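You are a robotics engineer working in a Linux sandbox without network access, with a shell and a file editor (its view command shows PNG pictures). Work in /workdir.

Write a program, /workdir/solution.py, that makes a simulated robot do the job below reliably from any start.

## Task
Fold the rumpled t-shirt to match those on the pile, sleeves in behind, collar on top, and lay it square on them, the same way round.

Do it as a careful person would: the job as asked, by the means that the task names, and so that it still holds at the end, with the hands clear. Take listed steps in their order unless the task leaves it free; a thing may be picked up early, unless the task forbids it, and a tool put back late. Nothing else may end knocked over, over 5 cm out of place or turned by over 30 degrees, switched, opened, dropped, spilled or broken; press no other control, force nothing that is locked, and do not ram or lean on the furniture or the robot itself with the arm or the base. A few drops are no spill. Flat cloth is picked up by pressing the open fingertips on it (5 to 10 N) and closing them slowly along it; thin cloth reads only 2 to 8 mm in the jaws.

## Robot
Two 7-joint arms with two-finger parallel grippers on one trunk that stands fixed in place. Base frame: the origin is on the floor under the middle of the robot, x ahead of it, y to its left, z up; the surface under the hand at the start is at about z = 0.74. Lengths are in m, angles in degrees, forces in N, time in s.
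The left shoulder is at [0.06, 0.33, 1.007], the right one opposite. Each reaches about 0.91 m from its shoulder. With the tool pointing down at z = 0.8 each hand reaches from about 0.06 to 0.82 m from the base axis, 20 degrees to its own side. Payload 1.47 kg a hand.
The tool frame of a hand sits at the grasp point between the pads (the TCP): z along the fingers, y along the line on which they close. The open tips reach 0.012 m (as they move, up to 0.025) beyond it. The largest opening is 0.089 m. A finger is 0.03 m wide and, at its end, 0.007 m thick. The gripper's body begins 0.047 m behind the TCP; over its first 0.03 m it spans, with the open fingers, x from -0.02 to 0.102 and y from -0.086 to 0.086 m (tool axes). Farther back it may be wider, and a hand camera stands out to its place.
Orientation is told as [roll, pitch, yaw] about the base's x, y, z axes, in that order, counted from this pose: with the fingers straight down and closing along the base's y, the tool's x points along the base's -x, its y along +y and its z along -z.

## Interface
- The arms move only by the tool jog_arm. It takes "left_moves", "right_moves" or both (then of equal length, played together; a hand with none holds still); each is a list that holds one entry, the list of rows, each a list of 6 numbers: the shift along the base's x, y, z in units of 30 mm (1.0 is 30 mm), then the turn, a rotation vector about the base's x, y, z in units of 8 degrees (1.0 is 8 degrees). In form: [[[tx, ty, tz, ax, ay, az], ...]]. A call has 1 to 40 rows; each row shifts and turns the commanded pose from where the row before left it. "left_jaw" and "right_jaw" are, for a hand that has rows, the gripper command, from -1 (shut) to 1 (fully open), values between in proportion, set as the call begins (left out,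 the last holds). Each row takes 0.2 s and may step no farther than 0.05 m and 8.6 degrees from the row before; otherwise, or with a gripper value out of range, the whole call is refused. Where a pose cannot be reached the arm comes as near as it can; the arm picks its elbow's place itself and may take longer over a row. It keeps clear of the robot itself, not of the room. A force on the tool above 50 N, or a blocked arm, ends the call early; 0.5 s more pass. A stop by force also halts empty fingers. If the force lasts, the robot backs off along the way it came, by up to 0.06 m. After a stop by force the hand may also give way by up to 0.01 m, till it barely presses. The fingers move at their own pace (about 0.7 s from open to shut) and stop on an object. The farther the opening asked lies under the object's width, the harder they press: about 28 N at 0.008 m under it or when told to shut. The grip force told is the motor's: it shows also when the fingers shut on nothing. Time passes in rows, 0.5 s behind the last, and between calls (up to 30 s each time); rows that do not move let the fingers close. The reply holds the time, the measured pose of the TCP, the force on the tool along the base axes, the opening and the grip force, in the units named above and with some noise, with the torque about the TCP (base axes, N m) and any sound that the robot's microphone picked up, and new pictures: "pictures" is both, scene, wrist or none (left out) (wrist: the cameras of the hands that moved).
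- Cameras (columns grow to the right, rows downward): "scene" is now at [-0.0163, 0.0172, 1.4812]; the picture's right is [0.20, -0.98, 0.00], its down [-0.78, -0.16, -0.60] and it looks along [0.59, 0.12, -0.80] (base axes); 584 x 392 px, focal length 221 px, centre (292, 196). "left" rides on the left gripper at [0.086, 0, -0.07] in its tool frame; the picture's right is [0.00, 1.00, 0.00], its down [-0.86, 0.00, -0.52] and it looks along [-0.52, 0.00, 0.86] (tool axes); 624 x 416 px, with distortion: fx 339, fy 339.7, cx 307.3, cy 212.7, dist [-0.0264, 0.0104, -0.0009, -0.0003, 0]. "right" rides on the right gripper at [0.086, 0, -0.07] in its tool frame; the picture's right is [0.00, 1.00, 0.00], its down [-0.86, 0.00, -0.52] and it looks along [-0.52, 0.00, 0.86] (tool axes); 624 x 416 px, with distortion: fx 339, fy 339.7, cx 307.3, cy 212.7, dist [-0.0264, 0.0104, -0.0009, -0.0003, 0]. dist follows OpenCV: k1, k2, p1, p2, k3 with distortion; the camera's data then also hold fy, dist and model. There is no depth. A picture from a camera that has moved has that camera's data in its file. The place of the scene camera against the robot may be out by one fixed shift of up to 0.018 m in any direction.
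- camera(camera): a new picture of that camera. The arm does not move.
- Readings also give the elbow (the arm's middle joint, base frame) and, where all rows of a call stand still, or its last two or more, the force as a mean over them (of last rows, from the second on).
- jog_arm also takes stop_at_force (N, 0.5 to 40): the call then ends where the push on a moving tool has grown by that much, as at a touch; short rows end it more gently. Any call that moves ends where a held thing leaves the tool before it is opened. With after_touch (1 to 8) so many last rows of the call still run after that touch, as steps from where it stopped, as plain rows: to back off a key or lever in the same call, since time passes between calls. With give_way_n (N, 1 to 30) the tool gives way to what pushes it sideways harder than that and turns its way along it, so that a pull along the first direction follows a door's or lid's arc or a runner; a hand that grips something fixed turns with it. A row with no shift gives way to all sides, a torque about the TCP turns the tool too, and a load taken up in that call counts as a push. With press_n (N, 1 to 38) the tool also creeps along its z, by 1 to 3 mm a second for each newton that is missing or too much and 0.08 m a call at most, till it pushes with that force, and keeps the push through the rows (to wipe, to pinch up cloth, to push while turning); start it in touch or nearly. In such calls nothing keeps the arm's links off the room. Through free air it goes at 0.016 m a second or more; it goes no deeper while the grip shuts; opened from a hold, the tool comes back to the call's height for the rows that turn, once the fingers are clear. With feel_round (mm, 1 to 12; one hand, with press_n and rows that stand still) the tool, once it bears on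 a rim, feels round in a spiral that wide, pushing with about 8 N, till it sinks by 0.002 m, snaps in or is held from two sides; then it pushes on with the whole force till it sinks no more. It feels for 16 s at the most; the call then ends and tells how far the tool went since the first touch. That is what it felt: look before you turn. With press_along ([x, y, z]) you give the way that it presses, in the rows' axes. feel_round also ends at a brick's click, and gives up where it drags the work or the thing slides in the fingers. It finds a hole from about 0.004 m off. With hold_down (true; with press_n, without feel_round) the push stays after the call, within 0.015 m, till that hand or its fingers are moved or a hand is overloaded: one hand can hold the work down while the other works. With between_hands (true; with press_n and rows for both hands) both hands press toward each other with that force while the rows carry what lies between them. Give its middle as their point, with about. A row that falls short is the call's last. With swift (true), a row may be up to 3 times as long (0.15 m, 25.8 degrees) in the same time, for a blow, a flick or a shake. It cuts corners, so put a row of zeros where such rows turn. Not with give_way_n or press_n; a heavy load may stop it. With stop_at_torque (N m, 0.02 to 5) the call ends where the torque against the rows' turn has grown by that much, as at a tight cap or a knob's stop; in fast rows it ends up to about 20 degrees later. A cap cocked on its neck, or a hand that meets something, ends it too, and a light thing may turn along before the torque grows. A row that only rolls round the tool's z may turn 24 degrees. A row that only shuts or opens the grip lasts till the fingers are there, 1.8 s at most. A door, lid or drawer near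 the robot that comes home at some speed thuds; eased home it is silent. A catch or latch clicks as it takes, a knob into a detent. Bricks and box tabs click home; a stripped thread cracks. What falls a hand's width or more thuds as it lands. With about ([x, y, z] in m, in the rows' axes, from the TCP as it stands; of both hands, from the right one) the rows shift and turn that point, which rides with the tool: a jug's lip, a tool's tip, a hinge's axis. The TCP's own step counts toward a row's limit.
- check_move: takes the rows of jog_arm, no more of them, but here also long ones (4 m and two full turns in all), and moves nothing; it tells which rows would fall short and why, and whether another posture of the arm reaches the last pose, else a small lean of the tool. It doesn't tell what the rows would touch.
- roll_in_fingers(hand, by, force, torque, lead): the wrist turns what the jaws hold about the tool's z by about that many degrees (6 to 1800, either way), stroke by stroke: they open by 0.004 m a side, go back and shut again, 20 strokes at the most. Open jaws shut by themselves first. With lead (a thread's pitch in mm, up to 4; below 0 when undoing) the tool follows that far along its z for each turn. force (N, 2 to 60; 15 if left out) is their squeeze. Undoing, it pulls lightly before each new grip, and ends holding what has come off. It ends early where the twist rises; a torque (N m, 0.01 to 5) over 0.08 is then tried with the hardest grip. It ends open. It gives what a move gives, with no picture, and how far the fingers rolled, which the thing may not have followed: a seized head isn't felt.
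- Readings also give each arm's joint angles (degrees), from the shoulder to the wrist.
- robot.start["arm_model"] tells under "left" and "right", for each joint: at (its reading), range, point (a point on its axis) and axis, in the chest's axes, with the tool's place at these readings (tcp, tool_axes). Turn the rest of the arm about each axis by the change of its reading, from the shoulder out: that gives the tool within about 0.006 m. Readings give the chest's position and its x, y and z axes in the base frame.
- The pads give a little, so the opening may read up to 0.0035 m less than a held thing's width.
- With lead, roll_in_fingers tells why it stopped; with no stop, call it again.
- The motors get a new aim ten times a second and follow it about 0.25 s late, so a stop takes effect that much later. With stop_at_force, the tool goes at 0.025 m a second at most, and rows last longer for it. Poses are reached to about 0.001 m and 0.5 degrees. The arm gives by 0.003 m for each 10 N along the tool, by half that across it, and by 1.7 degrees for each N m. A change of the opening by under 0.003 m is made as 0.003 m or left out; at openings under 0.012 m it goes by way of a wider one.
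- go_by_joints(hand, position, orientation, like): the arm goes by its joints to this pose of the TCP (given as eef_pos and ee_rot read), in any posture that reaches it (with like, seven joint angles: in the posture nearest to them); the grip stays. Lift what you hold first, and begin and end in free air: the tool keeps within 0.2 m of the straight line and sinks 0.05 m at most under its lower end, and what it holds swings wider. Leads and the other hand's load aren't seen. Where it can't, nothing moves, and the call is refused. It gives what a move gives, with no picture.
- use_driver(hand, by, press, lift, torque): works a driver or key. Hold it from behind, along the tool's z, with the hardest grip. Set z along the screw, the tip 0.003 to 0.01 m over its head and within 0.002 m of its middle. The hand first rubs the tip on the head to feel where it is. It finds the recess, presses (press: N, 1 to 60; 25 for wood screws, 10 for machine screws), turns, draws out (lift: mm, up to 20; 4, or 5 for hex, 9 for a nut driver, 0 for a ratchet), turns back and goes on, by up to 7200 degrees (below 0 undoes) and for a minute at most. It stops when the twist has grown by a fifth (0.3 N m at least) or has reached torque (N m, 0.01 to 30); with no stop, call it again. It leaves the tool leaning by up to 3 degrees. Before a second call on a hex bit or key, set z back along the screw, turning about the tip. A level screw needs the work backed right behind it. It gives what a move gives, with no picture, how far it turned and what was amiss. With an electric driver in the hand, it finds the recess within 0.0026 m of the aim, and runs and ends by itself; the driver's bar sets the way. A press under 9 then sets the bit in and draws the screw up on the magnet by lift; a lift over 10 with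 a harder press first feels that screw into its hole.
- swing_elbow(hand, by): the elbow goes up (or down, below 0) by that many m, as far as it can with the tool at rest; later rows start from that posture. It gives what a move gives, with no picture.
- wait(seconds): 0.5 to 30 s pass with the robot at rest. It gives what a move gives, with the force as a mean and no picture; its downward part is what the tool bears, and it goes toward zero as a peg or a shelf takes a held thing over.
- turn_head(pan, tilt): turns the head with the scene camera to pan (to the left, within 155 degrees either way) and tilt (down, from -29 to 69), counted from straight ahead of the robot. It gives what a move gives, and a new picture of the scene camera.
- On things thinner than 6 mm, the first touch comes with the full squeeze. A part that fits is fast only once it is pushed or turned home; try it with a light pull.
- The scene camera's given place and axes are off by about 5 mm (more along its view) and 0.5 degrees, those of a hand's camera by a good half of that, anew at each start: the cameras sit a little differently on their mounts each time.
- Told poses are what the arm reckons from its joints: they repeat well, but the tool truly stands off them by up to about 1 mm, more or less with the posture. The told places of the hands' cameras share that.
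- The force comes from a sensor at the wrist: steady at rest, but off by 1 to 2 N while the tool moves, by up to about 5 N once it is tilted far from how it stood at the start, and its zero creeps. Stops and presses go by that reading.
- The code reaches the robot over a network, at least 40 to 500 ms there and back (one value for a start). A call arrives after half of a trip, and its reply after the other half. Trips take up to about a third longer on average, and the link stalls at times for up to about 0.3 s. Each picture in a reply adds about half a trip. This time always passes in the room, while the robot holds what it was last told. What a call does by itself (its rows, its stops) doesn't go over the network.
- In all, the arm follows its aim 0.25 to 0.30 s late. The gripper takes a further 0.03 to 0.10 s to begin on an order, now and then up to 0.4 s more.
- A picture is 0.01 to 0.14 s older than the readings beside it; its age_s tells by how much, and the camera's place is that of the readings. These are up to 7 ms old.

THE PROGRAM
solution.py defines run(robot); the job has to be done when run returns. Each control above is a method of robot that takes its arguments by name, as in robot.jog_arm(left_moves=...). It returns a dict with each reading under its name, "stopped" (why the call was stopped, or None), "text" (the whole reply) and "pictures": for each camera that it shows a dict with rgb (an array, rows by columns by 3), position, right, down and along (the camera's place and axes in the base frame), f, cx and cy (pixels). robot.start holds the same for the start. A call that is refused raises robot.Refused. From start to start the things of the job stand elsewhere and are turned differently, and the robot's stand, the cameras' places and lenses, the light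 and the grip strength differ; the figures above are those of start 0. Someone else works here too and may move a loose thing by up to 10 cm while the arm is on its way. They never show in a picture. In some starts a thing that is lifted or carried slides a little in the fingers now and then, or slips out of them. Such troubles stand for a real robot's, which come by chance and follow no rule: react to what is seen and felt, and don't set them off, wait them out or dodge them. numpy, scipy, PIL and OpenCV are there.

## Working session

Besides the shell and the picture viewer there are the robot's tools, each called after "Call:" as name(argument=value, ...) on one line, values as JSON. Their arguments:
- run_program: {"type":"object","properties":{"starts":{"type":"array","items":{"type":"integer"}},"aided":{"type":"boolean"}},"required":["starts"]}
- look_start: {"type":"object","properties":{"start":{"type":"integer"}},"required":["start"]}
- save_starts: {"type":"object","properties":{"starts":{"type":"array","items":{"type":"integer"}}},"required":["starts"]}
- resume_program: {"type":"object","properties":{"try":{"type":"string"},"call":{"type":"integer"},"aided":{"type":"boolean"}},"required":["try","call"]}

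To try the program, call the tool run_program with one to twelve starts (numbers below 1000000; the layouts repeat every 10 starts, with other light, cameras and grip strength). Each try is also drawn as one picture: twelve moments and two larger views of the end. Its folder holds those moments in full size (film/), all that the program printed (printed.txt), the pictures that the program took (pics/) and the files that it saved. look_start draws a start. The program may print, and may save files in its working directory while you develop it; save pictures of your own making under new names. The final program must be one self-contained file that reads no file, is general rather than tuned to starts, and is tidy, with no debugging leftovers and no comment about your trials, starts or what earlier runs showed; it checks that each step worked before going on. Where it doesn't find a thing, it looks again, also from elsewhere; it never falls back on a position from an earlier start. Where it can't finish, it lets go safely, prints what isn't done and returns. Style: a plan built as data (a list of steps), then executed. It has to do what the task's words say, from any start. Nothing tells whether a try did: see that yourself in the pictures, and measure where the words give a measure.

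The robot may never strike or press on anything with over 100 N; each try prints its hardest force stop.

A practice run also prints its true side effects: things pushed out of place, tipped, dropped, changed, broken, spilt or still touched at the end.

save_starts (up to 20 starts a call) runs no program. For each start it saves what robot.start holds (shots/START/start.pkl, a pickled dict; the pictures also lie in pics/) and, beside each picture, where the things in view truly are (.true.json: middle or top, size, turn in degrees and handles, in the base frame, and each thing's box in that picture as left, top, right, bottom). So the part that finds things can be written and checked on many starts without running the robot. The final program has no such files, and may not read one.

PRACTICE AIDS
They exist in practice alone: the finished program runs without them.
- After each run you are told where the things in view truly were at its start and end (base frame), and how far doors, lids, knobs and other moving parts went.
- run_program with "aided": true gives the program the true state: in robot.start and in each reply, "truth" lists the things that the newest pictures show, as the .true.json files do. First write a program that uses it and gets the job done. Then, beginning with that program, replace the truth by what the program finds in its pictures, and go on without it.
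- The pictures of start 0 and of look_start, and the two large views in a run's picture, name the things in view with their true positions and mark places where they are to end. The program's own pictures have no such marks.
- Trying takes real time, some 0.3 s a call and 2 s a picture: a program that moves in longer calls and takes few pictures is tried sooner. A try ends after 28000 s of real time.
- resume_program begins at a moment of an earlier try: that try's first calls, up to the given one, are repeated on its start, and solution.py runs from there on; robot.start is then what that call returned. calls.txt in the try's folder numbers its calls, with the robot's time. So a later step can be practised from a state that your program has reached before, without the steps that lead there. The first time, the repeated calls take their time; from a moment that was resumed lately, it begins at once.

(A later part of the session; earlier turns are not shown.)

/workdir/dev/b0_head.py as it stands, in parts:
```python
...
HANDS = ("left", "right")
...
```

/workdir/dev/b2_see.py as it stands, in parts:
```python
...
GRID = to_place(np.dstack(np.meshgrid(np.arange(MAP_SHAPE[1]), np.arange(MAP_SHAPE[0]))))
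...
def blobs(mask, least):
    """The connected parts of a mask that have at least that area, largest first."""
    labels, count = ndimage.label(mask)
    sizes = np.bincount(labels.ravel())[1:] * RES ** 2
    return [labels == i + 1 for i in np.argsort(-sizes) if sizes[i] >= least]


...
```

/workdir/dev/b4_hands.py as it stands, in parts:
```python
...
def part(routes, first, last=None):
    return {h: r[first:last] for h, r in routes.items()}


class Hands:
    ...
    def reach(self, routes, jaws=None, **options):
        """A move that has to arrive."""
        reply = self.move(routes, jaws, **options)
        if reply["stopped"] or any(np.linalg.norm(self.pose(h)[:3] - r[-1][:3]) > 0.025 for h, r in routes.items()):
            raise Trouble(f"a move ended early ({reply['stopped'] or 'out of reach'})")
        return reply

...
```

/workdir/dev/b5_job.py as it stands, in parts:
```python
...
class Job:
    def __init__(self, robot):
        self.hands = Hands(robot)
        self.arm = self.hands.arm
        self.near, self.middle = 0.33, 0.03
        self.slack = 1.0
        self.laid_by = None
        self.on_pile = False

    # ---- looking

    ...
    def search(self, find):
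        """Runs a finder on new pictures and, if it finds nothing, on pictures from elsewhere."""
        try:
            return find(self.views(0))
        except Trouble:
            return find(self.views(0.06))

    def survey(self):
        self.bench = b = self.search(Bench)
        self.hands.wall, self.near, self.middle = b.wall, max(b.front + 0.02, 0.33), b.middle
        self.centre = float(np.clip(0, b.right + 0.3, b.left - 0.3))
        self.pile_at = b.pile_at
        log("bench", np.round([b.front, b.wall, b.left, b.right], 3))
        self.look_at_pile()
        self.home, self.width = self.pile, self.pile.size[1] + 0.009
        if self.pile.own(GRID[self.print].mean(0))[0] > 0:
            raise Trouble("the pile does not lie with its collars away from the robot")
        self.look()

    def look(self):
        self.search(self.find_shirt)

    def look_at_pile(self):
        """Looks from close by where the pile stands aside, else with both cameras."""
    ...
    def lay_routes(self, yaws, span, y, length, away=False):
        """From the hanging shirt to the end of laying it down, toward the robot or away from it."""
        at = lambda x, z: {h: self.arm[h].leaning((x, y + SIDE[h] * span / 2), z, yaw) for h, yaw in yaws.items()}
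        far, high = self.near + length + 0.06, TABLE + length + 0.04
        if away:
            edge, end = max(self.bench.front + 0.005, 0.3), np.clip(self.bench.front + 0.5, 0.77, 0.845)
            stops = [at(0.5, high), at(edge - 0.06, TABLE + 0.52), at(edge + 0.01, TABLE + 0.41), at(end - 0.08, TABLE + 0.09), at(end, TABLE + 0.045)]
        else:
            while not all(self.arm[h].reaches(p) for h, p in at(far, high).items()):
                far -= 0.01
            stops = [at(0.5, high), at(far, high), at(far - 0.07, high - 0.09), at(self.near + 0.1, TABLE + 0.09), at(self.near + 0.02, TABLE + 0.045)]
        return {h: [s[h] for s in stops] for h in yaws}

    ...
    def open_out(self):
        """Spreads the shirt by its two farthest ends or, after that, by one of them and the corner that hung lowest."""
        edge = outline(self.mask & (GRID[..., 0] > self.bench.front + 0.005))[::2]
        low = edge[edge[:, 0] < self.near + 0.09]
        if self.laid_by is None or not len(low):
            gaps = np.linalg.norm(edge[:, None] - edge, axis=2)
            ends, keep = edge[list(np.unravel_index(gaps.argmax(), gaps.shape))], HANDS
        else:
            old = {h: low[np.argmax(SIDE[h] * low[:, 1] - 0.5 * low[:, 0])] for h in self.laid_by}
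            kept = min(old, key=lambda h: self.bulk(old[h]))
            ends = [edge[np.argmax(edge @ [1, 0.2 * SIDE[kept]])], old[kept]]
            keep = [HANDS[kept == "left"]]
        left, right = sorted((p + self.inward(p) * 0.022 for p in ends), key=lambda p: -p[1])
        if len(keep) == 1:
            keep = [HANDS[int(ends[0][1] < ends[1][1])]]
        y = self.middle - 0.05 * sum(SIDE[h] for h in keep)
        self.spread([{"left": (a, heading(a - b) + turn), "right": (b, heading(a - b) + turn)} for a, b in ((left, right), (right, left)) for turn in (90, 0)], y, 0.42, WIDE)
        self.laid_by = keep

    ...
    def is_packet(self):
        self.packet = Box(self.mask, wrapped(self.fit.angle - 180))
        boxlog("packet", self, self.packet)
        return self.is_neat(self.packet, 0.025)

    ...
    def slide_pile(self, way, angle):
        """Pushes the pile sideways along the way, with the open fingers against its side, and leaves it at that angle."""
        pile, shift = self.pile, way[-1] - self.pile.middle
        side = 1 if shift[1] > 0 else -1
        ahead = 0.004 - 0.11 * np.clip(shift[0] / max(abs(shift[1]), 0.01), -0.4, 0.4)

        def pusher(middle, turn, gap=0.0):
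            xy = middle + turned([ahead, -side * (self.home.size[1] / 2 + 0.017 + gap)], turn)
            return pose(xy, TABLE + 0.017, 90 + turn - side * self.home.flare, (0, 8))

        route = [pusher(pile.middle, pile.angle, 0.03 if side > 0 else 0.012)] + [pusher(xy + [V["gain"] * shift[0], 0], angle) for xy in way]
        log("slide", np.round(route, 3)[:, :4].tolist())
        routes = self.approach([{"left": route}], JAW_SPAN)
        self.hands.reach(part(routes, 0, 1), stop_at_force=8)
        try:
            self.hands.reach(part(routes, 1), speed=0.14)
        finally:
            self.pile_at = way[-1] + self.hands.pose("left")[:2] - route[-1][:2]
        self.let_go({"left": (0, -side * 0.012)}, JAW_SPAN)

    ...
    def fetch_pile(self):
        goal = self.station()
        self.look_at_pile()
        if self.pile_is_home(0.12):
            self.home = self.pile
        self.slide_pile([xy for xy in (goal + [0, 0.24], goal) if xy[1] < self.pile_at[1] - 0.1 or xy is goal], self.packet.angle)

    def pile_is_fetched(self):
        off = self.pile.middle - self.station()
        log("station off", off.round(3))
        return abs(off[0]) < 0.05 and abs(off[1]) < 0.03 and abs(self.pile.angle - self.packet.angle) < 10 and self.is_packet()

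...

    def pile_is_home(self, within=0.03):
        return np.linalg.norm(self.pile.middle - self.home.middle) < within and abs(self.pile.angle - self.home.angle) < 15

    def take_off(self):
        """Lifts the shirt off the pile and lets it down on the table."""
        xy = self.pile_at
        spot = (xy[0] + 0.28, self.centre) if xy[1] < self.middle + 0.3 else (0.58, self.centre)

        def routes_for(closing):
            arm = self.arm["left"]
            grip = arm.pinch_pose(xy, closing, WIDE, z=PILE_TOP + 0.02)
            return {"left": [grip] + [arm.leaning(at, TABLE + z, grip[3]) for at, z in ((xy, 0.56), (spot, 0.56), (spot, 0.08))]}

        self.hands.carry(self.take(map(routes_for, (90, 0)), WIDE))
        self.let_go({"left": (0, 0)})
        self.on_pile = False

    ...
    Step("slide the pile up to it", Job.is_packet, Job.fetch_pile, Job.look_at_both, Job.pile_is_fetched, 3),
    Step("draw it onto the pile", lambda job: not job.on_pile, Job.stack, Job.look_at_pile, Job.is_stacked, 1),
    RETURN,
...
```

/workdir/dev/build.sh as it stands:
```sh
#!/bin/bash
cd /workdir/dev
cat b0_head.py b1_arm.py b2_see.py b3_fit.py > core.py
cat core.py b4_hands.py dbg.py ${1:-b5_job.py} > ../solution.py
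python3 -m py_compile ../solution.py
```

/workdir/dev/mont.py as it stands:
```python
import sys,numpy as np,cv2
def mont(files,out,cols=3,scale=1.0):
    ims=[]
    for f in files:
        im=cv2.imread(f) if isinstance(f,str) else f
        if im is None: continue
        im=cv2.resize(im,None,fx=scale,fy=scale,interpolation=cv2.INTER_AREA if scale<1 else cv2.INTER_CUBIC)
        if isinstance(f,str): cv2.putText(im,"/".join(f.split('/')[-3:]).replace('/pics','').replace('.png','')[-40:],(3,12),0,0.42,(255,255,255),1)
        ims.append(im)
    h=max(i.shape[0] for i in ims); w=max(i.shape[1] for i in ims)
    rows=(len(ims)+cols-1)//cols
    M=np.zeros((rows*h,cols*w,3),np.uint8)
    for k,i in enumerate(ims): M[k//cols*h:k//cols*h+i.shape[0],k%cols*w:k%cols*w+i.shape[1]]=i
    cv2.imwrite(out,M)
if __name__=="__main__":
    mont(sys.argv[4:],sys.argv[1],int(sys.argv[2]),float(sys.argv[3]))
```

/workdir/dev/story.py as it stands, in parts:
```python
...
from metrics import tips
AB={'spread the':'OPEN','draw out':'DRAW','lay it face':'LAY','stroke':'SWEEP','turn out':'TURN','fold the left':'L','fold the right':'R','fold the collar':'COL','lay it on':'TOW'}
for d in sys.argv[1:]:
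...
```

```bash
cd /workdir/dev && python3 - <<'EOF'
s=open('b5_job.py').read()
def rep(a,b):
    global s
    assert s.count(a)==1,(a,s.count(a)); s=s.replace(a,b)
rep("self.bench.front + 0.5, 0.77","self.bench.front + 0.465, 0.77")
rep('''            keep = [HANDS[kept == "left"]]
''','''            keep = [HANDS[int(ends[0][1] < ends[1][1])]]
''')
rep('''        if len(keep) == 1:
            keep = [HANDS[int(ends[0][1] < ends[1][1])]]
''','')
rep("        self.on_pile = False\n\n    # ---- looking","        self.on_pile = self.pile_moved = False\n\n    # ---- looking")
rep('''        self.look_at_pile()
        self.search(self.find_shirt)
''','''        self.look_at_pile()
        if not self.on_pile:
            self.look()
''')
rep("        if self.pile_is_home(0.12):\n","        if not self.pile_moved:\n")
rep('''        try:
            self.hands.reach(part(routes, 1), speed=0.14)''','''        self.pile_moved = True
        try:
            self.hands.reach(part(routes, 1), speed=0.14)''')
rep('''    def pile_is_home(self, within=0.03):
        return np.linalg.norm(self.pile.middle - self.home.middle) < within and''','''    def pile_is_home(self):
        return np.linalg.norm(self.pile.middle - self.home.middle) < 0.03 and''')
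rep('''        xy = self.pile_at
        spot = (xy[0] + 0.28, self.centre) if xy[1] < self.middle + 0.3 else (0.58, self.centre)
''','''        cloth = GRID[np.any(blobs(self.seen[0].cloth, 0.01), 0)]
        xy = cloth[cloth[:, 0] > cloth[:, 0].max() - 0.14].mean(0)
        spot = (0.58 if self.pile_is_home() else self.pile_at[0] + 0.28, self.centre)
''')
rep('''lambda job: not job.on_pile, Job.stack, Job.look_at_pile, Job.is_stacked, 1)''','''Job.pile_is_fetched, Job.stack, Job.look_at_both, Job.is_stacked, 2)''')
rep('''        return abs(off[0]) < 0.05 and abs(off[1]) < 0.03 and abs(self.pile.angle - self.packet.angle) < 10 and self.is_packet()''',
'''        return not self.on_pile and np.all(np.abs(off) < [0.05, 0.03]) and abs(self.pile.angle - self.packet.angle) < 10 and self.is_packet()''')
open('b5_job.py','w').write(s)
s=open('story.py').read()
s=s.replace("'lay it on':'TOW'","'slide the pile up':'FETCH','draw it onto':'STACK','slide the pile back':'BACK','take the shirt':'OFF'")
open('story.py','w').write(s)
EOF
./build.sh; cat plog.py
```

```text
import sys,ast,numpy as np
for d in sys.argv[1:]:
    print(d); n=0; P=[]; T=None
    for l in open('../runs/'+d+'/log.txt'):
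        if l[:1].isdigit():
            n=int(l.split()[0])
            if 'stop stopped' in l: print('  ',l[:130])
        elif l.startswith('   truth'): T=ast.literal_eval(l[9:])
        elif l.startswith('   piletruth'):
            p=ast.literal_eval(l[13:]); P.append(p)
            if len(P)==2:
                t,b=sorted(P,key=lambda p:-p['centre'][2]); P=[]; B=np.array(t['centre'][:2]); a=np.radians(t['yaw']+90); R=np.array([[np.cos(a),np.sin(a)],[-np.sin(a),np.cos(a)]])
                f=lambda a:' '.join('(%d,%d)'%tuple(np.round(R@(np.array(p[:2])-B)*1000)) for p in a)
                s=' c%d top %s %+d bot %s %+d'%(n,t['centre'][:2],t['yaw']+90,f([b['centre']]),b['yaw']+90)
                if T and np.linalg.norm(T['centre'][:2]-B)<0.1: s+=' | corners '+f(T['corners'])+' hem '+f(T['own_corners'][:2])+' neck '+f([T['neck']])+' top %d'%((T['top_z']-0.781)*1000)
                print(s)
        elif l.startswith(('pile ','box')) or 'Trouble:' in l or 'Error' in l: print('  ',l[:130].strip())
```

Call:
run_program(starts=[20,21,22,23,24,25,26,27,28,29], aided=true)

```text
start 20: the program ran to its end; ended at 404 s after 186 calls; force stops 0; side effects: club pile was pushed out of place; picture: runs/034_start20/film.png
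truly, at the start (base frame, m): rumpled orange t-shirt middle [0.573, 0.05, 0.766], its own corners (two of the hem, then the upper outer ends) [[0.518, 0.027, 0.746], [0.544, 0.074, 0.742], [0.583, 0.017, 0.741], [0.569, 0.196, 0.747]], the middle of its top edge [0.612, 0.089, 0.742], 20% lying open; red plug middle [0.598, -0.35, 0.746], turned -90.0 degrees; folded orange t-shirt middle [0.554, 0.507, 0.771], turned -89.0 degrees
truly, at the end (base frame, m): rumpled orange t-shirt middle [0.864, -0.026, 0.774], its own corners (two of the hem, then the upper outer ends) [[0.822, -0.019, 0.742], [0.795, -0.048, 0.752], [0.948, -0.009, 0.772], [0.88, 0.065, 0.741]], the middle of its top edge [0.915, 0.015, 0.79], 15% lying open; folded orange t-shirt middle [0.541, 0.414, 0.75], turned -133.0 degrees; folded orange t-shirt middle [0.578, 0.544, 0.767], turned -115.0 degrees

start 21: the program ran to its end; ended at 267 s after 119 calls; force stops 0; side effects: none; picture: runs/034_start21/film.png
truly, at the start (base frame, m): rumpled orange t-shirt middle [0.662, 0.251, 0.766], its own corners (two of the hem, then the upper outer ends) [[0.611, 0.22, 0.746], [0.63, 0.27, 0.742], [0.677, 0.22, 0.741], [0.637, 0.395, 0.747]], the middle of its top edge [0.695, 0.295, 0.742], 20% lying open; red plug middle [0.648, -0.25, 0.746], turned -90.0 degrees
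truly, at the end (base frame, m): rumpled orange t-shirt middle [0.597, 0.608, 0.793], its own corners (two of the hem, then the upper outer ends) [[0.709, 0.661, 0.789], [0.71, 0.544, 0.786], [0.633, 0.624, 0.803], [0.578, 0.667, 0.791]], the middle of its top edge [0.713, 0.627, 0.787], 28% lying open; folded orange t-shirt middle [0.609, 0.607, 0.771], turned -88.0 degrees; folded orange t-shirt middle [0.623, 0.608, 0.75], turned -88.0 degrees

start 22: the program ran to its end; ended at 349 s after 128 calls; force stops 0; side effects: none; picture: runs/034_start22/film.png
truly, at the start (base frame, m): rumpled orange t-shirt middle [0.518, 0.03, 0.766], its own corners (two of the hem, then the upper outer ends) [[0.46, 0.018, 0.746], [0.494, 0.059, 0.742], [0.521, -0.004, 0.741], [0.545, 0.174, 0.747]], the middle of its top edge [0.565, 0.06, 0.742], 20% lying open; folded orange t-shirt middle [0.455, 0.507, 0.771], turned -89.0 degrees; folded orange t-shirt middle [0.463, 0.512, 0.75], turned -91.0 degrees; red plug middle [0.498, -0.35, 0.746], turned -90.0 degrees
truly, at the end (base frame, m): rumpled orange t-shirt middle [0.46, 0.509, 0.794], its own corners (two of the hem, then the upper outer ends) [[0.582, 0.554, 0.792], [0.577, 0.465, 0.79], [0.464, 0.511, 0.786], [0.469, 0.595, 0.799]], the middle of its top edge [0.567, 0.513, 0.788], 28% lying open; folded orange t-shirt middle [0.467, 0.508, 0.771], turned -88.0 degrees; folded orange t-shirt middle [0.479, 0.511, 0.75], turned -88.0 degrees

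start 23: the program ran to its end; ended at 498 s after 202 calls; force stops 0; side effects: club pile was pushed out of place; pressed on wallx+ with the arm or base; picture: runs/034_start23/film.png
truly, at the start (base frame, m): rumpled orange t-shirt middle [0.525, 0.011, 0.766], its own corners (two of the hem, then the upper outer ends) [[0.471, -0.014, 0.746], [0.495, 0.034, 0.742], [0.536, -0.022, 0.741], [0.517, 0.157, 0.747]], the middle of its top edge [0.563, 0.051, 0.742], 21% lying open; folded orange t-shirt middle [0.454, 0.407, 0.771], turned -89.0 degrees; folded orange t-shirt middle [0.463, 0.412, 0.75], turned -91.0 degrees
truly, at the end (base frame, m): rumpled orange t-shirt middle [0.599, -0.015, 0.772], its own corners (two of the hem, then the upper outer ends) [[0.651, -0.127, 0.742], [0.684, -0.036, 0.745], [0.651, 0.018, 0.757], [0.614, 0.048, 0.741]], the middle of its top edge [0.641, 0.068, 0.758], 17% lying open; folded orange t-shirt middle [0.322, 0.36, 0.771], turned -33.0 degrees; folded orange t-shirt middle [0.338, 0.357, 0.75], turned -36.0 degrees

start 24: the program ran to its end; ended at 290 s after 120 calls; force stops 0; side effects: none; picture: runs/034_start24/film.png
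truly, at the start (base frame, m): rumpled orange t-shirt middle [0.633, 0.122, 0.766], its own corners (two of the hem, then the upper outer ends) [[0.581, 0.092, 0.746], [0.601, 0.142, 0.742], [0.647, 0.09, 0.741], [0.613, 0.267, 0.747]], the middle of its top edge [0.667, 0.165, 0.742], 20% lying open; red plug middle [0.598, -0.35, 0.746], turned -90.0 degrees; folded orange t-shirt middle [0.554, 0.507, 0.771], turned -89.0 degrees
truly, at the end (base frame, m): rumpled orange t-shirt middle [0.555, 0.503, 0.792], its own corners (two of the hem, then the upper outer ends) [[0.681, 0.542, 0.797], [0.664, 0.461, 0.785], [0.581, 0.55, 0.79], [0.583, 0.531, 0.79]], the middle of its top edge [0.657, 0.47, 0.792], 28% lying open; folded orange t-shirt middle [0.549, 0.511, 0.771], turned -88.0 degrees; folded orange t-shirt middle [0.564, 0.51, 0.75], turned -89.0 degrees

start 25: the program ran to its end; ended at 606 s after 244 calls; force stops 0; side effects: none; picture: runs/034_start25/film.png
truly, at the start (base frame, m): rumpled orange t-shirt middle [0.476, -0.044, 0.766], its own corners (two of the hem, then the upper outer ends) [[0.417, -0.043, 0.746], [0.459, -0.011, 0.742], [0.472, -0.079, 0.741], [0.534, 0.09, 0.747]], the middle of its top edge [0.528, -0.025, 0.742], 20% lying open; folded orange t-shirt middle [0.504, 0.357, 0.771], turned -89.0 degrees; folded orange t-shirt middle [0.513, 0.362, 0.75], turned -91.0 degrees; red plug middle [0.548, -0.5, 0.746], turned -90.0 degrees
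truly, at the end (base frame, m): rumpled orange t-shirt middle [0.48, 0.36, 0.793], its own corners (two of the hem, then the upper outer ends) [[0.605, 0.417, 0.797], [0.598, 0.319, 0.792], [0.507, 0.376, 0.801], [0.486, 0.353, 0.799]], the middle of its top edge [0.589, 0.361, 0.788], 30% lying open; folded orange t-shirt middle [0.494, 0.366, 0.771], turned -87.0 degrees; folded orange t-shirt middle [0.504, 0.367, 0.75], turned -89.0 degrees

start 26: the program ran to its end; ended at 430 s after 185 calls; force stops 1, the hardest at 50 N; side effects: none; picture: runs/034_start26/film.png
truly, at the start (base frame, m): rumpled orange t-shirt middle [0.623, 0.22, 0.766], its own corners (two of the hem, then the upper outer ends) [[0.583, 0.176, 0.746], [0.588, 0.23, 0.742], [0.646, 0.193, 0.741], [0.563, 0.353, 0.747]], the middle of its top edge [0.644, 0.271, 0.742], 20% lying open; red plug middle [0.598, -0.25, 0.746], turned -90.0 degrees
truly, at the end (base frame, m): rumpled orange t-shirt middle [0.55, 0.649, 0.792], its own corners (two of the hem, then the upper outer ends) [[0.663, 0.696, 0.791], [0.664, 0.601, 0.791], [0.596, 0.681, 0.79], [0.539, 0.761, 0.796]], the middle of its top edge [0.663, 0.665, 0.789], 28% lying open; folded orange t-shirt middle [0.561, 0.643, 0.771], turned -89.0 degrees; folded orange t-shirt middle [0.57, 0.611, 0.75], turned -93.0 degrees

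start 27: the program ran to its end; ended at 713 s after 263 calls; force stops 1, the hardest at 50 N; side effects: none; picture: runs/034_start27/film.png
truly, at the start (base frame, m): rumpled orange t-shirt middle [0.564, 0.232, 0.766], its own corners (two of the hem, then the upper outer ends) [[0.506, 0.22, 0.746], [0.54, 0.261, 0.742], [0.568, 0.198, 0.741], [0.59, 0.376, 0.747]], the middle of its top edge [0.61, 0.262, 0.742], 20% lying open; red plug middle [0.548, -0.25, 0.746], turned -90.0 degrees; folded orange t-shirt middle [0.505, 0.607, 0.771], turned -89.0 degrees; folded orange t-shirt middle [0.513, 0.612, 0.75], turned -91.0 degrees
truly, at the end (base frame, m): rumpled orange t-shirt middle [0.486, 0.621, 0.792], its own corners (two of the hem, then the upper outer ends) [[0.62, 0.682, 0.792], [0.623, 0.562, 0.795], [0.494, 0.644, 0.787], [0.462, 0.68, 0.797]], the middle of its top edge [0.585, 0.613, 0.787], 30% lying open; folded orange t-shirt middle [0.495, 0.615, 0.771], turned -88.0 degrees; folded orange t-shirt middle [0.504, 0.608, 0.75], turned -90.0 degrees

start 28: the program ran to its end; ended at 364 s after 143 calls; force stops 1, the hardest at 50 N; side effects: none; picture: runs/034_start28/film.png
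truly, at the start (base frame, m): rumpled orange t-shirt middle [0.574, 0.21, 0.766], its own corners (two of the hem, then the upper outer ends) [[0.532, 0.168, 0.746], [0.539, 0.222, 0.742], [0.596, 0.183, 0.741], [0.519, 0.345, 0.747]], the middle of its top edge [0.597, 0.26, 0.742], 21% lying open; folded orange t-shirt middle [0.505, 0.607, 0.771], turned -89.0 degrees; folded orange t-shirt middle [0.513, 0.612, 0.75], turned -91.0 degrees; red plug middle [0.548, -0.25, 0.746], turned -90.0 degrees
truly, at the end (base frame, m): rumpled orange t-shirt middle [0.505, 0.626, 0.792], its own corners (two of the hem, then the upper outer ends) [[0.607, 0.679, 0.795], [0.616, 0.577, 0.788], [0.542, 0.665, 0.791], [0.55, 0.724, 0.79]], the middle of its top edge [0.62, 0.633, 0.789], 28% lying open; folded orange t-shirt middle [0.513, 0.623, 0.771], turned -83.0 degrees; folded orange t-shirt middle [0.527, 0.605, 0.75], turned -88.0 degrees

start 29: the program ran to its end; ended at 397 s after 169 calls; force stops 0; side effects: club pile was pushed out of place; picture: runs/034_start29/film.png
truly, at the start (base frame, m): rumpled orange t-shirt middle [0.473, -0.092, 0.766], its own corners (two of the hem, then the upper outer ends) [[0.42, -0.121, 0.746], [0.442, -0.071, 0.742], [0.486, -0.125, 0.741], [0.457, 0.053, 0.747]], the middle of its top edge [0.508, -0.051, 0.742], 20% lying open; folded orange t-shirt middle [0.404, 0.357, 0.771], turned -89.0 degrees; folded orange t-shirt middle [0.413, 0.362, 0.75], turned -91.0 degrees; red plug middle [0.448, -0.5, 0.746], turned -90.0 degrees
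truly, at the end (base frame, m): rumpled orange t-shirt middle [0.588, -0.061, 0.769], its own corners (two of the hem, then the upper outer ends) [[0.588, -0.08, 0.741], [0.64, -0.155, 0.744], [0.656, -0.066, 0.753], [0.585, -0.001, 0.747]], the middle of its top edge [0.623, -0.002, 0.769], 19% lying open; folded orange t-shirt middle [0.283, 0.36, 0.771], turned -57.0 degrees; folded orange t-shirt middle [0.303, 0.369, 0.75], turned -45.0 degrees
```

```bash
cd /workdir/dev && python3 story.py ../runs/034_start* | cut -c1-700; for s in 20 23 29 26; do echo == $s; grep -E "^(STEP|pile |packet|station|TROUBLE|MISSED|AFRESH|END|slide|[A-Za-z]*Error|Trouble)|stop stopped" ../runs/034_start$s/log.txt | awk '/slide the pile up/{f=1} f||/^pile/' | grep -v "changed" | uniq | cut -c1-150 | head -42; done
```

```text
20: a128 o20 h143 |OPEN@8 a88 o49 h194 |OPEN@22 a82 o81 h351 |LAY@36 a181 o92 h348 b1 c9 t223/217 j45 d-6 |L@53 a180 o93 j8 d9 |R@65 a180 o95 j2 d5 |COL@77 |FETCH@89 |STACK@100 |BACK@112 |BACK@120 TROUBLE a move ended early (stopped in row 2 (le !l:the held thing left the tool;  |BACK@127 TROUBLE a move ended early (stopped in row 2 (le AFRESH slide pile back |OFF@134 |BACK@144 TROUBLE a move ended early (stopped in row 2 (le !l:the held thing left the tool;  |BACK@151 TROUBLE a move ended early (stopped in row 2 (le !l:the held thing left the tool;  |BACK@158 TROUBLE a move ended early (stopped in row 2 (le |BACK@165 TROUBLE a move ended early (stopped in row 2 (le |BACK@172 TROUBLE a move 
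21: a297 o20 h84 |OPEN@8 a73 o51 h177 |OPEN@22 a79 o85 h330 |LAY@36 a180 o90 h352 b1 c13 t208/214 j45 d-9 |L@52 a180 o91 j3 d15 |R@64 a180 o92 j3 d12 |COL@76 |FETCH@88 |STACK@99 |BACK@111 END None
22: a272 o20 h84 |OPEN@9 a76 o48 h178 |OPEN@24 a79 o77 h344 |LAY@39 a183 o94 h340 b8 c16 t215/254 j44 d-12 |L@56 a184 o93 j4 d13 |R@68 a181 o87 j-3 d16 |COL@81 |FETCH@93 |STACK@107 |BACK@120 END None
23: a128 o20 h136 |OPEN@9 a299 o48 h87 |OPEN@24 a84 o77 h309 |LAY@39 a182 o91 h327 b29 c75 t226/239 |LAY@56 a179 o93 h332 b15 c28 t223/205 j49 d-6 |L@73 a179 o94 j2 d7 |R@86 a178 o96 j1 d3 |COL@98 |FETCH@110 |STACK@121 |BACK@134 |BACK@142 !l:the arm was blocked (forearm o TROUBLE a move ended early (stopped in row 1 (le !l:the arm was blocked (forearm o |BACK@149 !l:the arm was blocked (forearm o TROUBLE a move ended early (stopped in row 1 (le !l:the arm was blocked (forearm o AFRESH slide pile back |OFF@156 |BACK@166 !l:the arm was blocked (forearm o TROUBLE a move ended early (stopped in row 5 (le !l:the arm was blocked (forearm o |BACK@172 !l:the arm was blocked (forearm o TROUBLE a move
24: a296 o19 h74 |OPEN@8 a75 o47 h179 |OPEN@22 a81 o85 h327 |LAY@36 a180 o90 h342 b22 c19 t225/219 j49 d0 |L@53 a180 o92 j7 d10 |R@65 a181 o93 j-2 d8 |COL@77 |FETCH@89 |STACK@100 |BACK@112 END None
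25: a264 o19 h81 |OPEN@9 a160 o46 h264 |OPEN@24 a81 o79 h347 |LAY@39 a178 o90 h352 b21 c15 t237/223 j62 d-6 |L@56 a185 o51 j-33 d84 h100 AFRESH fold left side in |OPEN@72 a76 o59 h198 |OPEN@87 a170 o76 h335 |LAY@102 TROUBLE arms have no clear way for that a170 o76 h337 |LAY@105 TROUBLE arms have no clear way for that a0 o76 h344 AFRESH lay it face down |OPEN@111 a179 o56 h241 |OPEN@126 a285 o82 h278 |LAY@141 a181 o87 h316 b38 c79 t216/202 |LAY@158 a179 o90 h330 b16 c25 t216/204 j39 d-1 |L@175 a178 o92 j6 d8 |R@188 a179 o95 j2 d9 |COL@200 |FETCH@212 |STACK@223 |BACK@236 END None
26: a265 o20 h162 |OPEN@8 a73 o50 h174 |OPEN@23 a80 o81 h334 |LAY@38 a180 o93 h332 b4 c6 t200/226 j48 d-13 |L@55 a182 o93 j8 d7 |R@67 a181 o93 j-2 d8 |COL@80 |FETCH@92 |STACK@106 |BACK@119 !l:the force on the tool passed i TROUBLE a move ended early (stopped in row 16 (l !l:the held thing left the tool;  |BACK@128 TROUBLE a move ended early (stopped in row 2 (le |BACK@135 AFRESH leave it neat on pile |OFF@143 MISSED ['left'] TROUBLE a pinch caught no cloth |OFF@157 MISSED ['left'] TROUBLE a pinch caught no cloth |OFF@171 MISSED ['left'] TROUBLE a pinch caught no cloth END leave it neat on pile
27: a272 o19 h81 |OPEN@10 a74 o47 h177 |OPEN@25 a83 o77 h301 |LAY@40 a182 o87 h311 b42 c79 t209/207 |LAY@57 a180 o91 h316 b16 c43 t217/218 AFRESH lay it face down |OPEN@75 a40 o50 h280 |OPEN@90 a76 o81 h300 b91 c25 t236/217 |LAY@105 a175 o82 h342 b44 c7 t175/206 j32 d-15 |L@122 a171 o84 j21 d23 h272 AFRESH fold left side in |OPEN@135 a270 o56 h194 |OPEN@150 a1 o89 h326 |LAY@165 a179 o91 h342 b16 c9 t219/225 j43 d-8 |L@182 a179 o89 j-1 d13 |R@194 a179 o93 j5 d8 |COL@207 |FETCH@219 |STACK@233 |BACK@246 !l:the force on the tool passed i TROUBLE a move ended early (stopped in row 13 (l |BACK@255 END None
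28: a304 o19 h89 |OPEN@10 a73 o47 h174 |OPEN@25 a81 o88 h342 |LAY@40 a181 o90 h326 b16 c9 t213/211 j39 d-5 |L@57 a181 o91 j0 d14 |R@69 a180 o91 j-5 d11 |COL@82 MISSED ['left'] |FETCH@99 |STACK@113 |BACK@126 !l:the force on the tool passed i TROUBLE a move ended early (stopped in row 15 (l !l:the held thing left the tool;  |BACK@135 END None
29: a159 o20 h194 |OPEN@9 a76 o48 h186 |OPEN@24 a79 o90 h335 |LAY@39 a180 o93 h326 b9 c26 t212/220 j45 d-7 |L@56 a181 o91 j12 d10 |R@69 a182 o95 j7 d3 |COL@81 |FETCH@93 |STACK@104 |BACK@117 |BACK@125 !l:the arm was blocked (forearm o TROUBLE a move ended early (stopped in row 4 (le |BACK@129 !l:the arm was blocked (forearm o TROUBLE a move ended early (stopped in row 5 (le AFRESH slide pile back |OFF@135 MISSED ['left'] |BACK@150 |BACK@158 TROUBLE a move ended early (stopped in row 2 (le !l:the held thing left the tool;  |BACK@165 TROUBLE arms have no clear way for that |BACK@166 TROUBLE arms have no clear way for that |BACK@167 TROUBLE arms have no clear way for that |BACK@168 TROUBLE arms 
== 20
pile [0.552 0.51 ] [0.23  0.207] angle 1.3 flare 3.2 jut 0.003 print 0.0040 [-0.042  0.008] creases 15
STEP slide the pile up to it
pile [0.551 0.51 ] [0.23  0.208] angle 1.7 flare 2.9 jut 0.003 print 0.0040 [-0.042  0.009] creases 16
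slide [[0.569, 0.644, 0.757, 94.592], [0.468, 0.345, 0.757, 95.43], [0.468, 0.105, 0.757, 95.43]]
pile [ 0.48  -0.013] [0.228 0.206] angle 2.4 flare 2.8 jut 0.004 print 0.0028 [-0.05   0.007] creases 16
station off [0.015 0.003]
packet [ 0.743 -0.004] [0.236 0.22 ] angle 2.4 flare -0.3 jut 0.015 print 0.0043 [-0.024 -0.007] creases 15
station off [0.015 0.002]
packet [ 0.743 -0.004] [0.236 0.22 ] angle 2.4 flare -0.3 jut 0.015 print 0.0043 [-0.024 -0.007] creases 15
STEP draw it onto the pile
pile [ 0.474 -0.011] [0.232 0.225] angle 2.9 flare 1.2 jut 0.004 print 0.0038 [-0.041 -0.009] creases 22
STEP slide the pile back
slide [[0.469, -0.162, 0.757, 89.986], [0.554, 0.389, 0.757, 88.807]]
pile [0.561 0.461] [0.263 0.336] angle -13.5 flare 5.9 jut 0.010 print 0.0061 [-0.036  0.013] creases 38
STEP slide the pile back
slide [[0.552, 0.308, 0.757, 73.614], [0.58, 0.39, 0.757, 88.807]]
124 jog_arm t 278.0 real 9.8 stop stopped in row 5 (left hand): the held thing left the tool; the commanded pose is now the measured one |l [0.5554, 0
pile [0.561 0.458] [0.256 0.341] angle -11.1 flare 2.9 jut 0.011 print 0.0062 [-0.036  0.017] creases 38
STEP slide the pile back
slide [[0.555, 0.306, 0.757, 76.004], [0.577, 0.39, 0.757, 88.807]]
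pile [0.559 0.461] [0.258 0.341] angle -12.8 flare 3.8 jut 0.011 print 0.0062 [-0.036  0.015] creases 37
AFRESH slide the pile back
STEP take the shirt off the pile
pile [0.563 0.445] [0.255 0.321] angle -13.0 flare 5.4 jut 0.011 print 0.0061 [-0.04   0.012] creases 33
STEP slide the pile back
slide [[0.553, 0.292, 0.757, 74.122], [0.577, 0.39, 0.757, 88.807]]
148 jog_arm t 329.7 real 2.2 stop stopped in row 5 (left hand): the held thing left the tool; the commanded pose is now the measured one |l [0.557, 0.
pile [0.562 0.448] [0.256 0.321] angle -15.4 flare 5.7 jut 0.011 print 0.0061 [-0.039  0.011] creases 32
STEP slide the pile back
slide [[0.544, 0.297, 0.757, 71.703], [0.576, 0.39, 0.757, 88.807]]
155 jog_arm t 345.3 real 1.5 stop stopped in row 5 (left hand): the held thing left the tool; the commanded pose is now the measured one |l [0.5467, 0
pile [0.559 0.453] [0.256 0.323] angle -17.8 flare 5.9 jut 0.011 print 0.0061 [-0.039  0.011] creases 32
STEP slide the pile back
slide [[0.531, 0.303, 0.757, 69.315], [0.573, 0.39, 0.757, 88.807]]
pile [0.556 0.459] [0.255 0.322] angle -20.7 flare 6.1 jut 0.012 print 0.0062 [-0.039  0.011] creases 32
STEP slide the pile back
slide [[0.516, 0.313, 0.757, 66.402], [0.568, 0.39, 0.757, 88.807]]
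pile [0.554 0.467] [0.256 0.325] angle -24.8 flare 6.4 jut 0.013 print 0.0061 [-0.039  0.009] creases 34
STEP slide the pile back
slide [[0.501, 0.326, 0.757, 62.331], [0.565, 0.39, 0.757, 88.807]]
176 jog_arm t 386.5 real 1.9 stop stopped in row 5 (left hand): the held thing left the tool; the commanded pose is now the measured one |l [0.5045, 0
pile [0.553 0.474] [0.252 0.328] angle -26.0 flare 5.3 jut 0.016 print 0.0060 [-0.038  0.011] creases 33
== 23
pile [0.455 0.407] [0.233 0.21 ] angle 1.1 flare 3.0 jut 0.003 print 0.0040 [-0.043  0.009] creases 15
STEP slide the pile up to it
pile [0.455 0.408] [0.233 0.209] angle 1.4 flare 3.0 jut 0.002 print 0.0039 [-0.043  0.009] creases 15
slide [[0.471, 0.542, 0.757, 94.36], [0.414, 0.366, 0.757, 91.778], [0.414, 0.126, 0.757, 91.778]]
pile [ 0.414 -0.001] [0.239 0.21 ] angle 7.4 flare 11.5 jut 0.007 print 0.0019 [-0.037  0.01 ] creases 19
station off [ 0.013 -0.006]
packet [ 0.674 -0.   ] [0.225 0.229] angle -1.2 flare 0.3 jut 0.006 print 0.0040 [-0.041  0.009] creases 30
station off [ 0.013 -0.006]
packet [ 0.674 -0.   ] [0.225 0.229] angle -1.2 flare 0.3 jut 0.006 print 0.0040 [-0.041  0.009] creases 30
STEP draw it onto the pile
pile [ 0.418 -0.005] [0.249 0.232] angle 16.6 flare 9.7 jut 0.012 print 0.0030 [-0.056  0.009] creases 40
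STEP slide the pile back
slide [[0.455, -0.152, 0.757, 103.685], [0.458, 0.286, 0.757, 88.436]]
pile [0.326 0.359] [0.238 0.25 ] angle -27.3 flare -1.4 jut 0.006 print 0.0043 [-0.005 -0.065] creases 45
STEP slide the pile back
slide [[0.221, 0.243, 0.757, 59.774], [0.437, 0.285, 0.757, 88.436]]
145 jog_arm t 359.5 real 1.9 stop stopped in row 1 (left hand): the arm was blocked (forearm on something outside); the commanded pose is now the meas
TROUBLE a move ended early (stopped in row 1 (left hand): the arm was blocked (forearm on something outside); the commanded pose is now the measured o
146 jog_arm t 361.6 real 2.0 stop stopped in row 5 (left hand): the arm was blocked (forearm on something outside); the commanded pose is now the meas
pile [0.327 0.359] [0.238 0.248] angle -27.0 flare -1.1 jut 0.006 print 0.0044 [-0.007 -0.064] creases 43
STEP slide the pile back
slide [[0.223, 0.242, 0.757, 60.051], [0.437, 0.285, 0.757, 88.436]]
152 jog_arm t 375.0 real 1.0 stop stopped in row 1 (left hand): the arm was blocked (forearm on something outside); the commanded pose is now the meas
TROUBLE a move ended early (stopped in row 1 (left hand): the arm was blocked (forearm on something outside); the commanded pose is now the measured o
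153 jog_arm t 378.1 real 1.5 stop stopped in row 5 (left hand): the arm was blocked (forearm on something outside); the commanded pose is now the meas
pile [0.327 0.359] [0.239 0.249] angle -27.0 flare -1.3 jut 0.006 print 0.0044 [-0.007 -0.064] creases 43
AFRESH slide the pile back
STEP take the shirt off the pile
pile [0.329 0.355] [0.226 0.232] angle -34.0 flare -0.9 jut 0.003 print 0.0042 [-0.017 -0.044] creases 27
STEP slide the pile back
slide [[0.211, 0.252, 0.757, 53.001], [0.437, 0.285, 0.757, 88.436]]
168 jog_arm t 417.6 real 2.3 stop stopped in row 5 (left hand): the arm was blocked (forearm on something outside); the commanded pose is now the meas
TROUBLE a move ended early (stopped in row 5 (left hand): the arm was blocked (forearm on something outside); the commanded pose is now the measured o
169 jog_arm t 419.7 real 0.8 stop stopped in row 5 (left hand): the arm was blocked (forearm on something outside); the commanded pose is now the meas
pile [0.329 0.355] [0.226 0.233] angle -34.2 flare -1.0 jut 0.003 print 0.0041 [-0.016 -0.044] creases 27
STEP slide the pile back
slide [[0.211, 0.252, 0.757, 52.83], [0.437, 0.285, 0.757, 88.436]]
174 jog_arm t 432.3 real 2.4 stop stopped in row 5 (left hand): the arm was blocked (forearm on something outside); the commanded pose is now the meas
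TROUBLE a move ended early (stopped in row 5 (left hand): the arm was blocked (forearm on something outside); the commanded pose is now the measured o
175 jog_arm t 434.3 real 0.8 stop stopped in row 5 (left hand): the arm was blocked (forearm on something outside); the commanded pose is now the meas
pile [0.329 0.355] [0.227 0.233] angle -34.1 flare -0.9 jut 0.003 print 0.0041 [-0.016 -0.044] creases 27
STEP slide the pile back
== 29
pile [0.404 0.358] [0.231 0.207] angle 1.1 flare 3.1 jut 0.003 print 0.0038 [-0.044  0.008] creases 16
STEP slide the pile up to it
pile [0.404 0.358] [0.231 0.207] angle 0.9 flare 3.0 jut 0.003 print 0.0039 [-0.045  0.008] creases 15
slide [[0.406, 0.491, 0.757, 93.899], [0.402, 0.316, 0.757, 95.848], [0.402, 0.076, 0.757, 95.848]]
pile [ 0.413 -0.045] [0.239 0.21 ] angle 9.6 flare 9.4 jut 0.006 print 0.0027 [-0.046  0.016] creases 17
station off [ 0.009 -0.001]
packet [ 0.693 -0.032] [0.224 0.229] angle 2.8 flare 0.7 jut 0.005 print 0.0039 [-0.026  0.004] creases 35
station off [ 0.009 -0.   ]
packet [ 0.693 -0.032] [0.224 0.229] angle 2.8 flare 0.7 jut 0.005 print 0.0039 [-0.026  0.004] creases 35
STEP draw it onto the pile
pile [ 0.421 -0.051] [0.25  0.227] angle 19.9 flare 10.4 jut 0.010 print 0.0036 [-0.051  0.017] creases 42
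STEP slide the pile back
slide [[0.48, -0.19, 0.757, 106.832], [0.412, 0.237, 0.757, 87.852]]
pile [0.296 0.327] [0.236 0.248] angle -37.4 flare -4.2 jut 0.005 print 0.0041 [-0.009 -0.054] creases 44
STEP slide the pile back
slide [[0.173, 0.232, 0.757, 49.552], [0.382, 0.237, 0.757, 87.852]]
127 jog_arm t 312.3 real 2.6 stop stopped in row 4 (left hand): the arm was blocked (forearm on something outside); the commanded pose is now the meas
TROUBLE a move ended early (stopped in row 4 (left hand): the arm was blocked (forearm on something outside); the commanded pose is now the measured o
pile [0.296 0.327] [0.238 0.247] angle -37.8 flare -4.2 jut 0.005 print 0.0041 [-0.009 -0.054] creases 41
STEP slide the pile back
slide [[0.172, 0.232, 0.757, 49.186], [0.382, 0.237, 0.757, 87.852]]
131 jog_arm t 321.7 real 2.5 stop stopped in row 5 (left hand): the arm was blocked (forearm on something outside); the commanded pose is now the meas
TROUBLE a move ended early (stopped in row 5 (left hand): the arm was blocked (forearm on something outside); the commanded pose is now the measured o
pile [0.296 0.327] [0.238 0.247] angle -37.7 flare -4.2 jut 0.005 print 0.0041 [-0.01  -0.054] creases 45
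AFRESH slide the pile back
STEP take the shirt off the pile
MISSED ['left']
pile [0.296 0.324] [0.234 0.22 ] angle 38.6 flare 2.6 jut 0.006 print 0.0039 [-0.046  0.01 ] creases 21
STEP slide the pile back
slide [[0.359, 0.181, 0.757, 125.58], [0.382, 0.237, 0.757, 87.852]]
pile [0.294 0.368] [0.223 0.239] angle -37.8 flare -2.7 jut 0.004 print 0.0039 [-0.019 -0.043] creases 21
STEP slide the pile back
slide [[0.344, 0.498, 0.757, 55.214], [0.378, 0.478, 0.757, 93.899]]
162 jog_arm t 384.3 real 2.0 stop stopped in row 5 (left hand): the held thing left the tool; the commanded pose is now the measured one |l [0.3438, 0
pile [0.292 0.362] [0.25  0.214] angle 34.5 flare -0.9 jut 0.008 print 0.0039 [-0.05   0.013] creases 26
STEP slide the pile back
slide [[0.183, 0.448, 0.757, 127.521], [0.379, 0.478, 0.757, 93.899]]
TROUBLE the arms have no clear way for that
pile [0.292 0.362] [0.249 0.214] angle 34.4 flare -0.9 jut 0.008 print 0.0039 [-0.051  0.013] creases 26
STEP slide the pile back
slide [[0.184, 0.449, 0.757, 127.433], [0.379, 0.478, 0.757, 93.899]]
TROUBLE the arms have no clear way for that
== 26
pile [0.554 0.609] [0.228 0.206] angle 1.4 flare 3.0 jut 0.003 print 0.0038 [-0.041  0.008] creases 15
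STEP slide the pile up to it
pile [0.553 0.609] [0.228 0.205] angle 1.0 flare 2.9 jut 0.003 print 0.0039 [-0.041  0.008] creases 16
slide [[0.57, 0.741, 0.757, 93.952], [0.485, 0.436, 0.757, 93.712], [0.485, 0.196, 0.757, 93.712]]
pile [0.487 0.076] [0.227 0.207] angle 1.3 flare 2.4 jut 0.005 print 0.0024 [-0.042  0.01 ] creases 16
station off [0.009 0.   ]
packet [0.758 0.08 ] [0.239 0.216] angle 0.7 flare 0.4 jut 0.010 print 0.0042 [-0.019 -0.   ] creases 12
station off [ 0.009 -0.   ]
packet [0.758 0.08 ] [0.239 0.216] angle 0.7 flare 0.4 jut 0.010 print 0.0042 [-0.019 -0.   ] creases 12
STEP draw it onto the pile
pile [0.481 0.079] [0.246 0.228] angle -8.2 flare 13.9 jut 0.008 print 0.0030 [-0.023 -0.009] creases 17
STEP slide the pile back
slide [[0.449, -0.068, 0.757, 78.895], [0.555, 0.489, 0.757, 88.06]]
123 jog_arm t 306.6 real 32.4 stop stopped in row 16 (left hand): the force on the tool passed its limit at 50 N (the readings are from after the stop
TROUBLE a move ended early (stopped in row 16 (left hand): the force on the tool passed its limit at 50 N (the readings are from after the stop); the 
124 jog_arm t 309.1 real 14.3 stop stopped in row 5 (left hand): the held thing left the tool; the commanded pose is now the measured one |l [0.526, 0
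pile [0.576 0.42 ] [0.214 0.26 ] angle -13.3 flare 8.5 jut 0.009 print 0.0034 [-0.023  0.028] creases 37
STEP slide the pile back
slide [[0.558, 0.27, 0.757, 73.744], [0.569, 0.49, 0.757, 88.06]]
pile [0.583 0.426] [0.234 0.257] angle -22.6 flare 4.6 jut 0.008 print 0.0035 [-0.034  0.021] creases 42
STEP slide the pile back
slide [[0.546, 0.28, 0.757, 64.476], [0.573, 0.49, 0.757, 88.06]]
pile [0.555 0.639] [0.237 0.25 ] angle 0.4 flare 5.0 jut 0.006 print 0.0042 [-0.032  0.009] creases 29
AFRESH leave it neat on the pile
STEP take the shirt off the pile
MISSED ['left']
TROUBLE a pinch caught no cloth
pile [0.555 0.64 ] [0.237 0.248] angle 0.3 flare 5.2 jut 0.008 print 0.0041 [-0.031  0.006] creases 28
STEP take the shirt off the pile
MISSED ['left']
TROUBLE a pinch caught no cloth
pile [0.555 0.639] [0.238 0.246] angle 0.1 flare 4.8 jut 0.008 print 0.0041 [-0.032  0.007] creases 27
STEP take the shirt off the pile
MISSED ['left']
TROUBLE a pinch caught no cloth
pile [0.554 0.639] [0.236 0.246] angle 0.2 flare 4.9 jut 0.008 print 0.0041 [-0.031  0.007] creases 26
END leave it neat on the pile
```

```bash
cd /workdir/dev && python3 - <<'EOF'
import cv2,glob,re,numpy as np
from mont import mont
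ims=[]
for s,ns in ((20,(112,120)),(23,(119,134)),(26,(119,128)),(27,(246,255))):
    d=f'../runs/034_start{s}'
    fs=sorted(glob.glob(d+'/c*_left.png')); N=[int(re.search(r'c(\d+)_left',f).group(1)) for f in fs]
    for n in ns:
        i=np.argmin(np.abs(np.array(N)-n)); im=cv2.imread(fs[i]); cv2.putText(im,f'{s} c{N[i]}',(5,20),0,0.7,(255,255,255),2); ims.append(cv2.resize(im,(468,312)))
mont(ims,'/tmp/m.png',2)
EOF
python3 plog.py 034_start2{0,1,2,3,4,5,6,7,8,9} | grep -E "^034| c[0-9]" | awk '/^034/{n=0} n++<6' | cut -c1-200
```

```text
034_start20
 c5 top [0.554, 0.507] +1 bot (9,5) -1
 c91 top [0.554, 0.507] +1 bot (9,5) -1
 c120 top [0.568, 0.505] -9 bot (36,-129) -18 | corners (-106,-90) (118,-81) (102,124) (-114,123) hem (99,73) (101,-11) neck (102,19) top 42
 c127 top [0.568, 0.506] -9 bot (34,-129) -19 | corners (-108,-90) (117,-83) (102,123) (-114,123) hem (98,72) (100,-12) neck (102,17) top 42
 c134 top [0.568, 0.508] -10 bot (33,-128) -20 | corners (-109,-89) (116,-82) (101,123) (-114,123) hem (97,73) (99,-12) neck (100,18) top 42
034_start21
 c5 top [0.604, 0.607] +1 bot (9,5) -1
 c90 top [0.604, 0.607] +1 bot (9,5) -1
 c119 top [0.609, 0.607] +2 bot (14,1) +2 | corners (-116,100) (-112,-101) (98,-118) (104,106) hem (102,50) (99,-66) neck (105,16) top 34
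034_start22
 c6 top [0.455, 0.507] +1 bot (8,5) -1
 c95 top [0.455, 0.507] +1 bot (8,5) -1
 c128 top [0.467, 0.508] +2 bot (12,3) +2 | corners (-106,95) (-109,-86) (116,-110) (124,102) hem (117,42) (108,-47) neck (100,2) top 39
034_start23
 c6 top [0.454, 0.407] +1 bot (9,5) -1
 c112 top [0.454, 0.407] +1 bot (9,5) -1
 c142 top [0.322, 0.36] +57 bot (6,-15) +54 | corners (-116,82) (-87,-116) (137,-91) (115,120) hem (105,59) (126,-47) neck (92,10) top 43
 c149 top [0.322, 0.36] +57 bot (6,-15) +54 | corners (-116,82) (-87,-116) (137,-91) (115,120) hem (105,59) (126,-47) neck (92,10) top 43
 c156 top [0.322, 0.36] +57 bot (6,-15) +54 | corners (-116,82) (-87,-116) (137,-91) (115,120) hem (105,59) (126,-47) neck (92,10) top 43
034_start24
 c5 top [0.554, 0.507] +1 bot (9,5) -1
 c91 top [0.554, 0.507] +1 bot (9,5) -1
 c120 top [0.549, 0.511] +2 bot (15,-2) +1 | corners (-99,-99) (122,-118) (148,70) (-87,99) hem (133,26) (113,-54) neck (107,-45) top 35
034_start25
 c6 top [0.504, 0.357] +1 bot (9,5) -1
 c214 top [0.504, 0.357] +1 bot (9,5) -1
 c244 top [0.494, 0.366] +3 bot (10,0) +1 | corners (-112,99) (-103,-102) (117,-109) (124,98) hem (114,45) (101,-52) neck (95,-10) top 42
034_start26
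 c5 top [0.554, 0.607] +1 bot (9,5) -1
 c94 top [0.554, 0.607] +1 bot (9,5) -1
 c143 top [0.561, 0.643] +1 bot (8,-32) -3 | corners (-119,100) (-101,-101) (106,-109) (107,105) hem (103,52) (102,-42) neck (101,24) top 40
 c157 top [0.561, 0.643] +1 bot (8,-32) -3 | corners (-119,100) (-102,-102) (106,-109) (107,105) hem (103,52) (102,-42) neck (101,22) top 38
 c171 top [0.561, 0.643] +1 bot (8,-32) -3 | corners (-119,100) (-102,-102) (105,-110) (107,105) hem (103,51) (102,-43) neck (101,20) top 38
034_start27
 c6 top [0.505, 0.607] +1 bot (8,5) -1
 c221 top [0.505, 0.607] +1 bot (8,5) -1
 c263 top [0.495, 0.615] +2 bot (9,-7) +0 | corners (-105,115) (-102,-95) (127,-100) (124,119) hem (127,63) (126,-57) neck (90,-5) top 46
034_start28
 c6 top [0.505, 0.607] +1 bot (8,5) -1
 c101 top [0.505, 0.607] +1 bot (8,5) -1
 c143 top [0.513, 0.623] +7 bot (12,-20) +2 | corners (-110,101) (-120,-96) (94,-120) (116,97) hem (100,44) (97,-58) neck (107,-3) top 37
034_start29
 c6 top [0.404, 0.357] +1 bot (9,5) -1
 c95 top [0.404, 0.357] +1 bot (9,5) -1
 c125 top [0.292, 0.326] +43 bot (10,-12) +42 | corners (-114,86) (-89,-114) (129,-97) (111,121) hem (113,75) (111,-34) neck (97,44) top 36
 c129 top [0.292, 0.326] +43 bot (10,-12) +42 | corners (-114,86) (-89,-114) (129,-97) (111,121) hem (113,75) (111,-34) neck (97,44) top 36
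 c135 top [0.292, 0.326] +43 bot (10,-12) +42 | corners (-114,86) (-89,-114) (129,-97) (111,121) hem (113,75) (111,-34) neck (97,44) top 36
```

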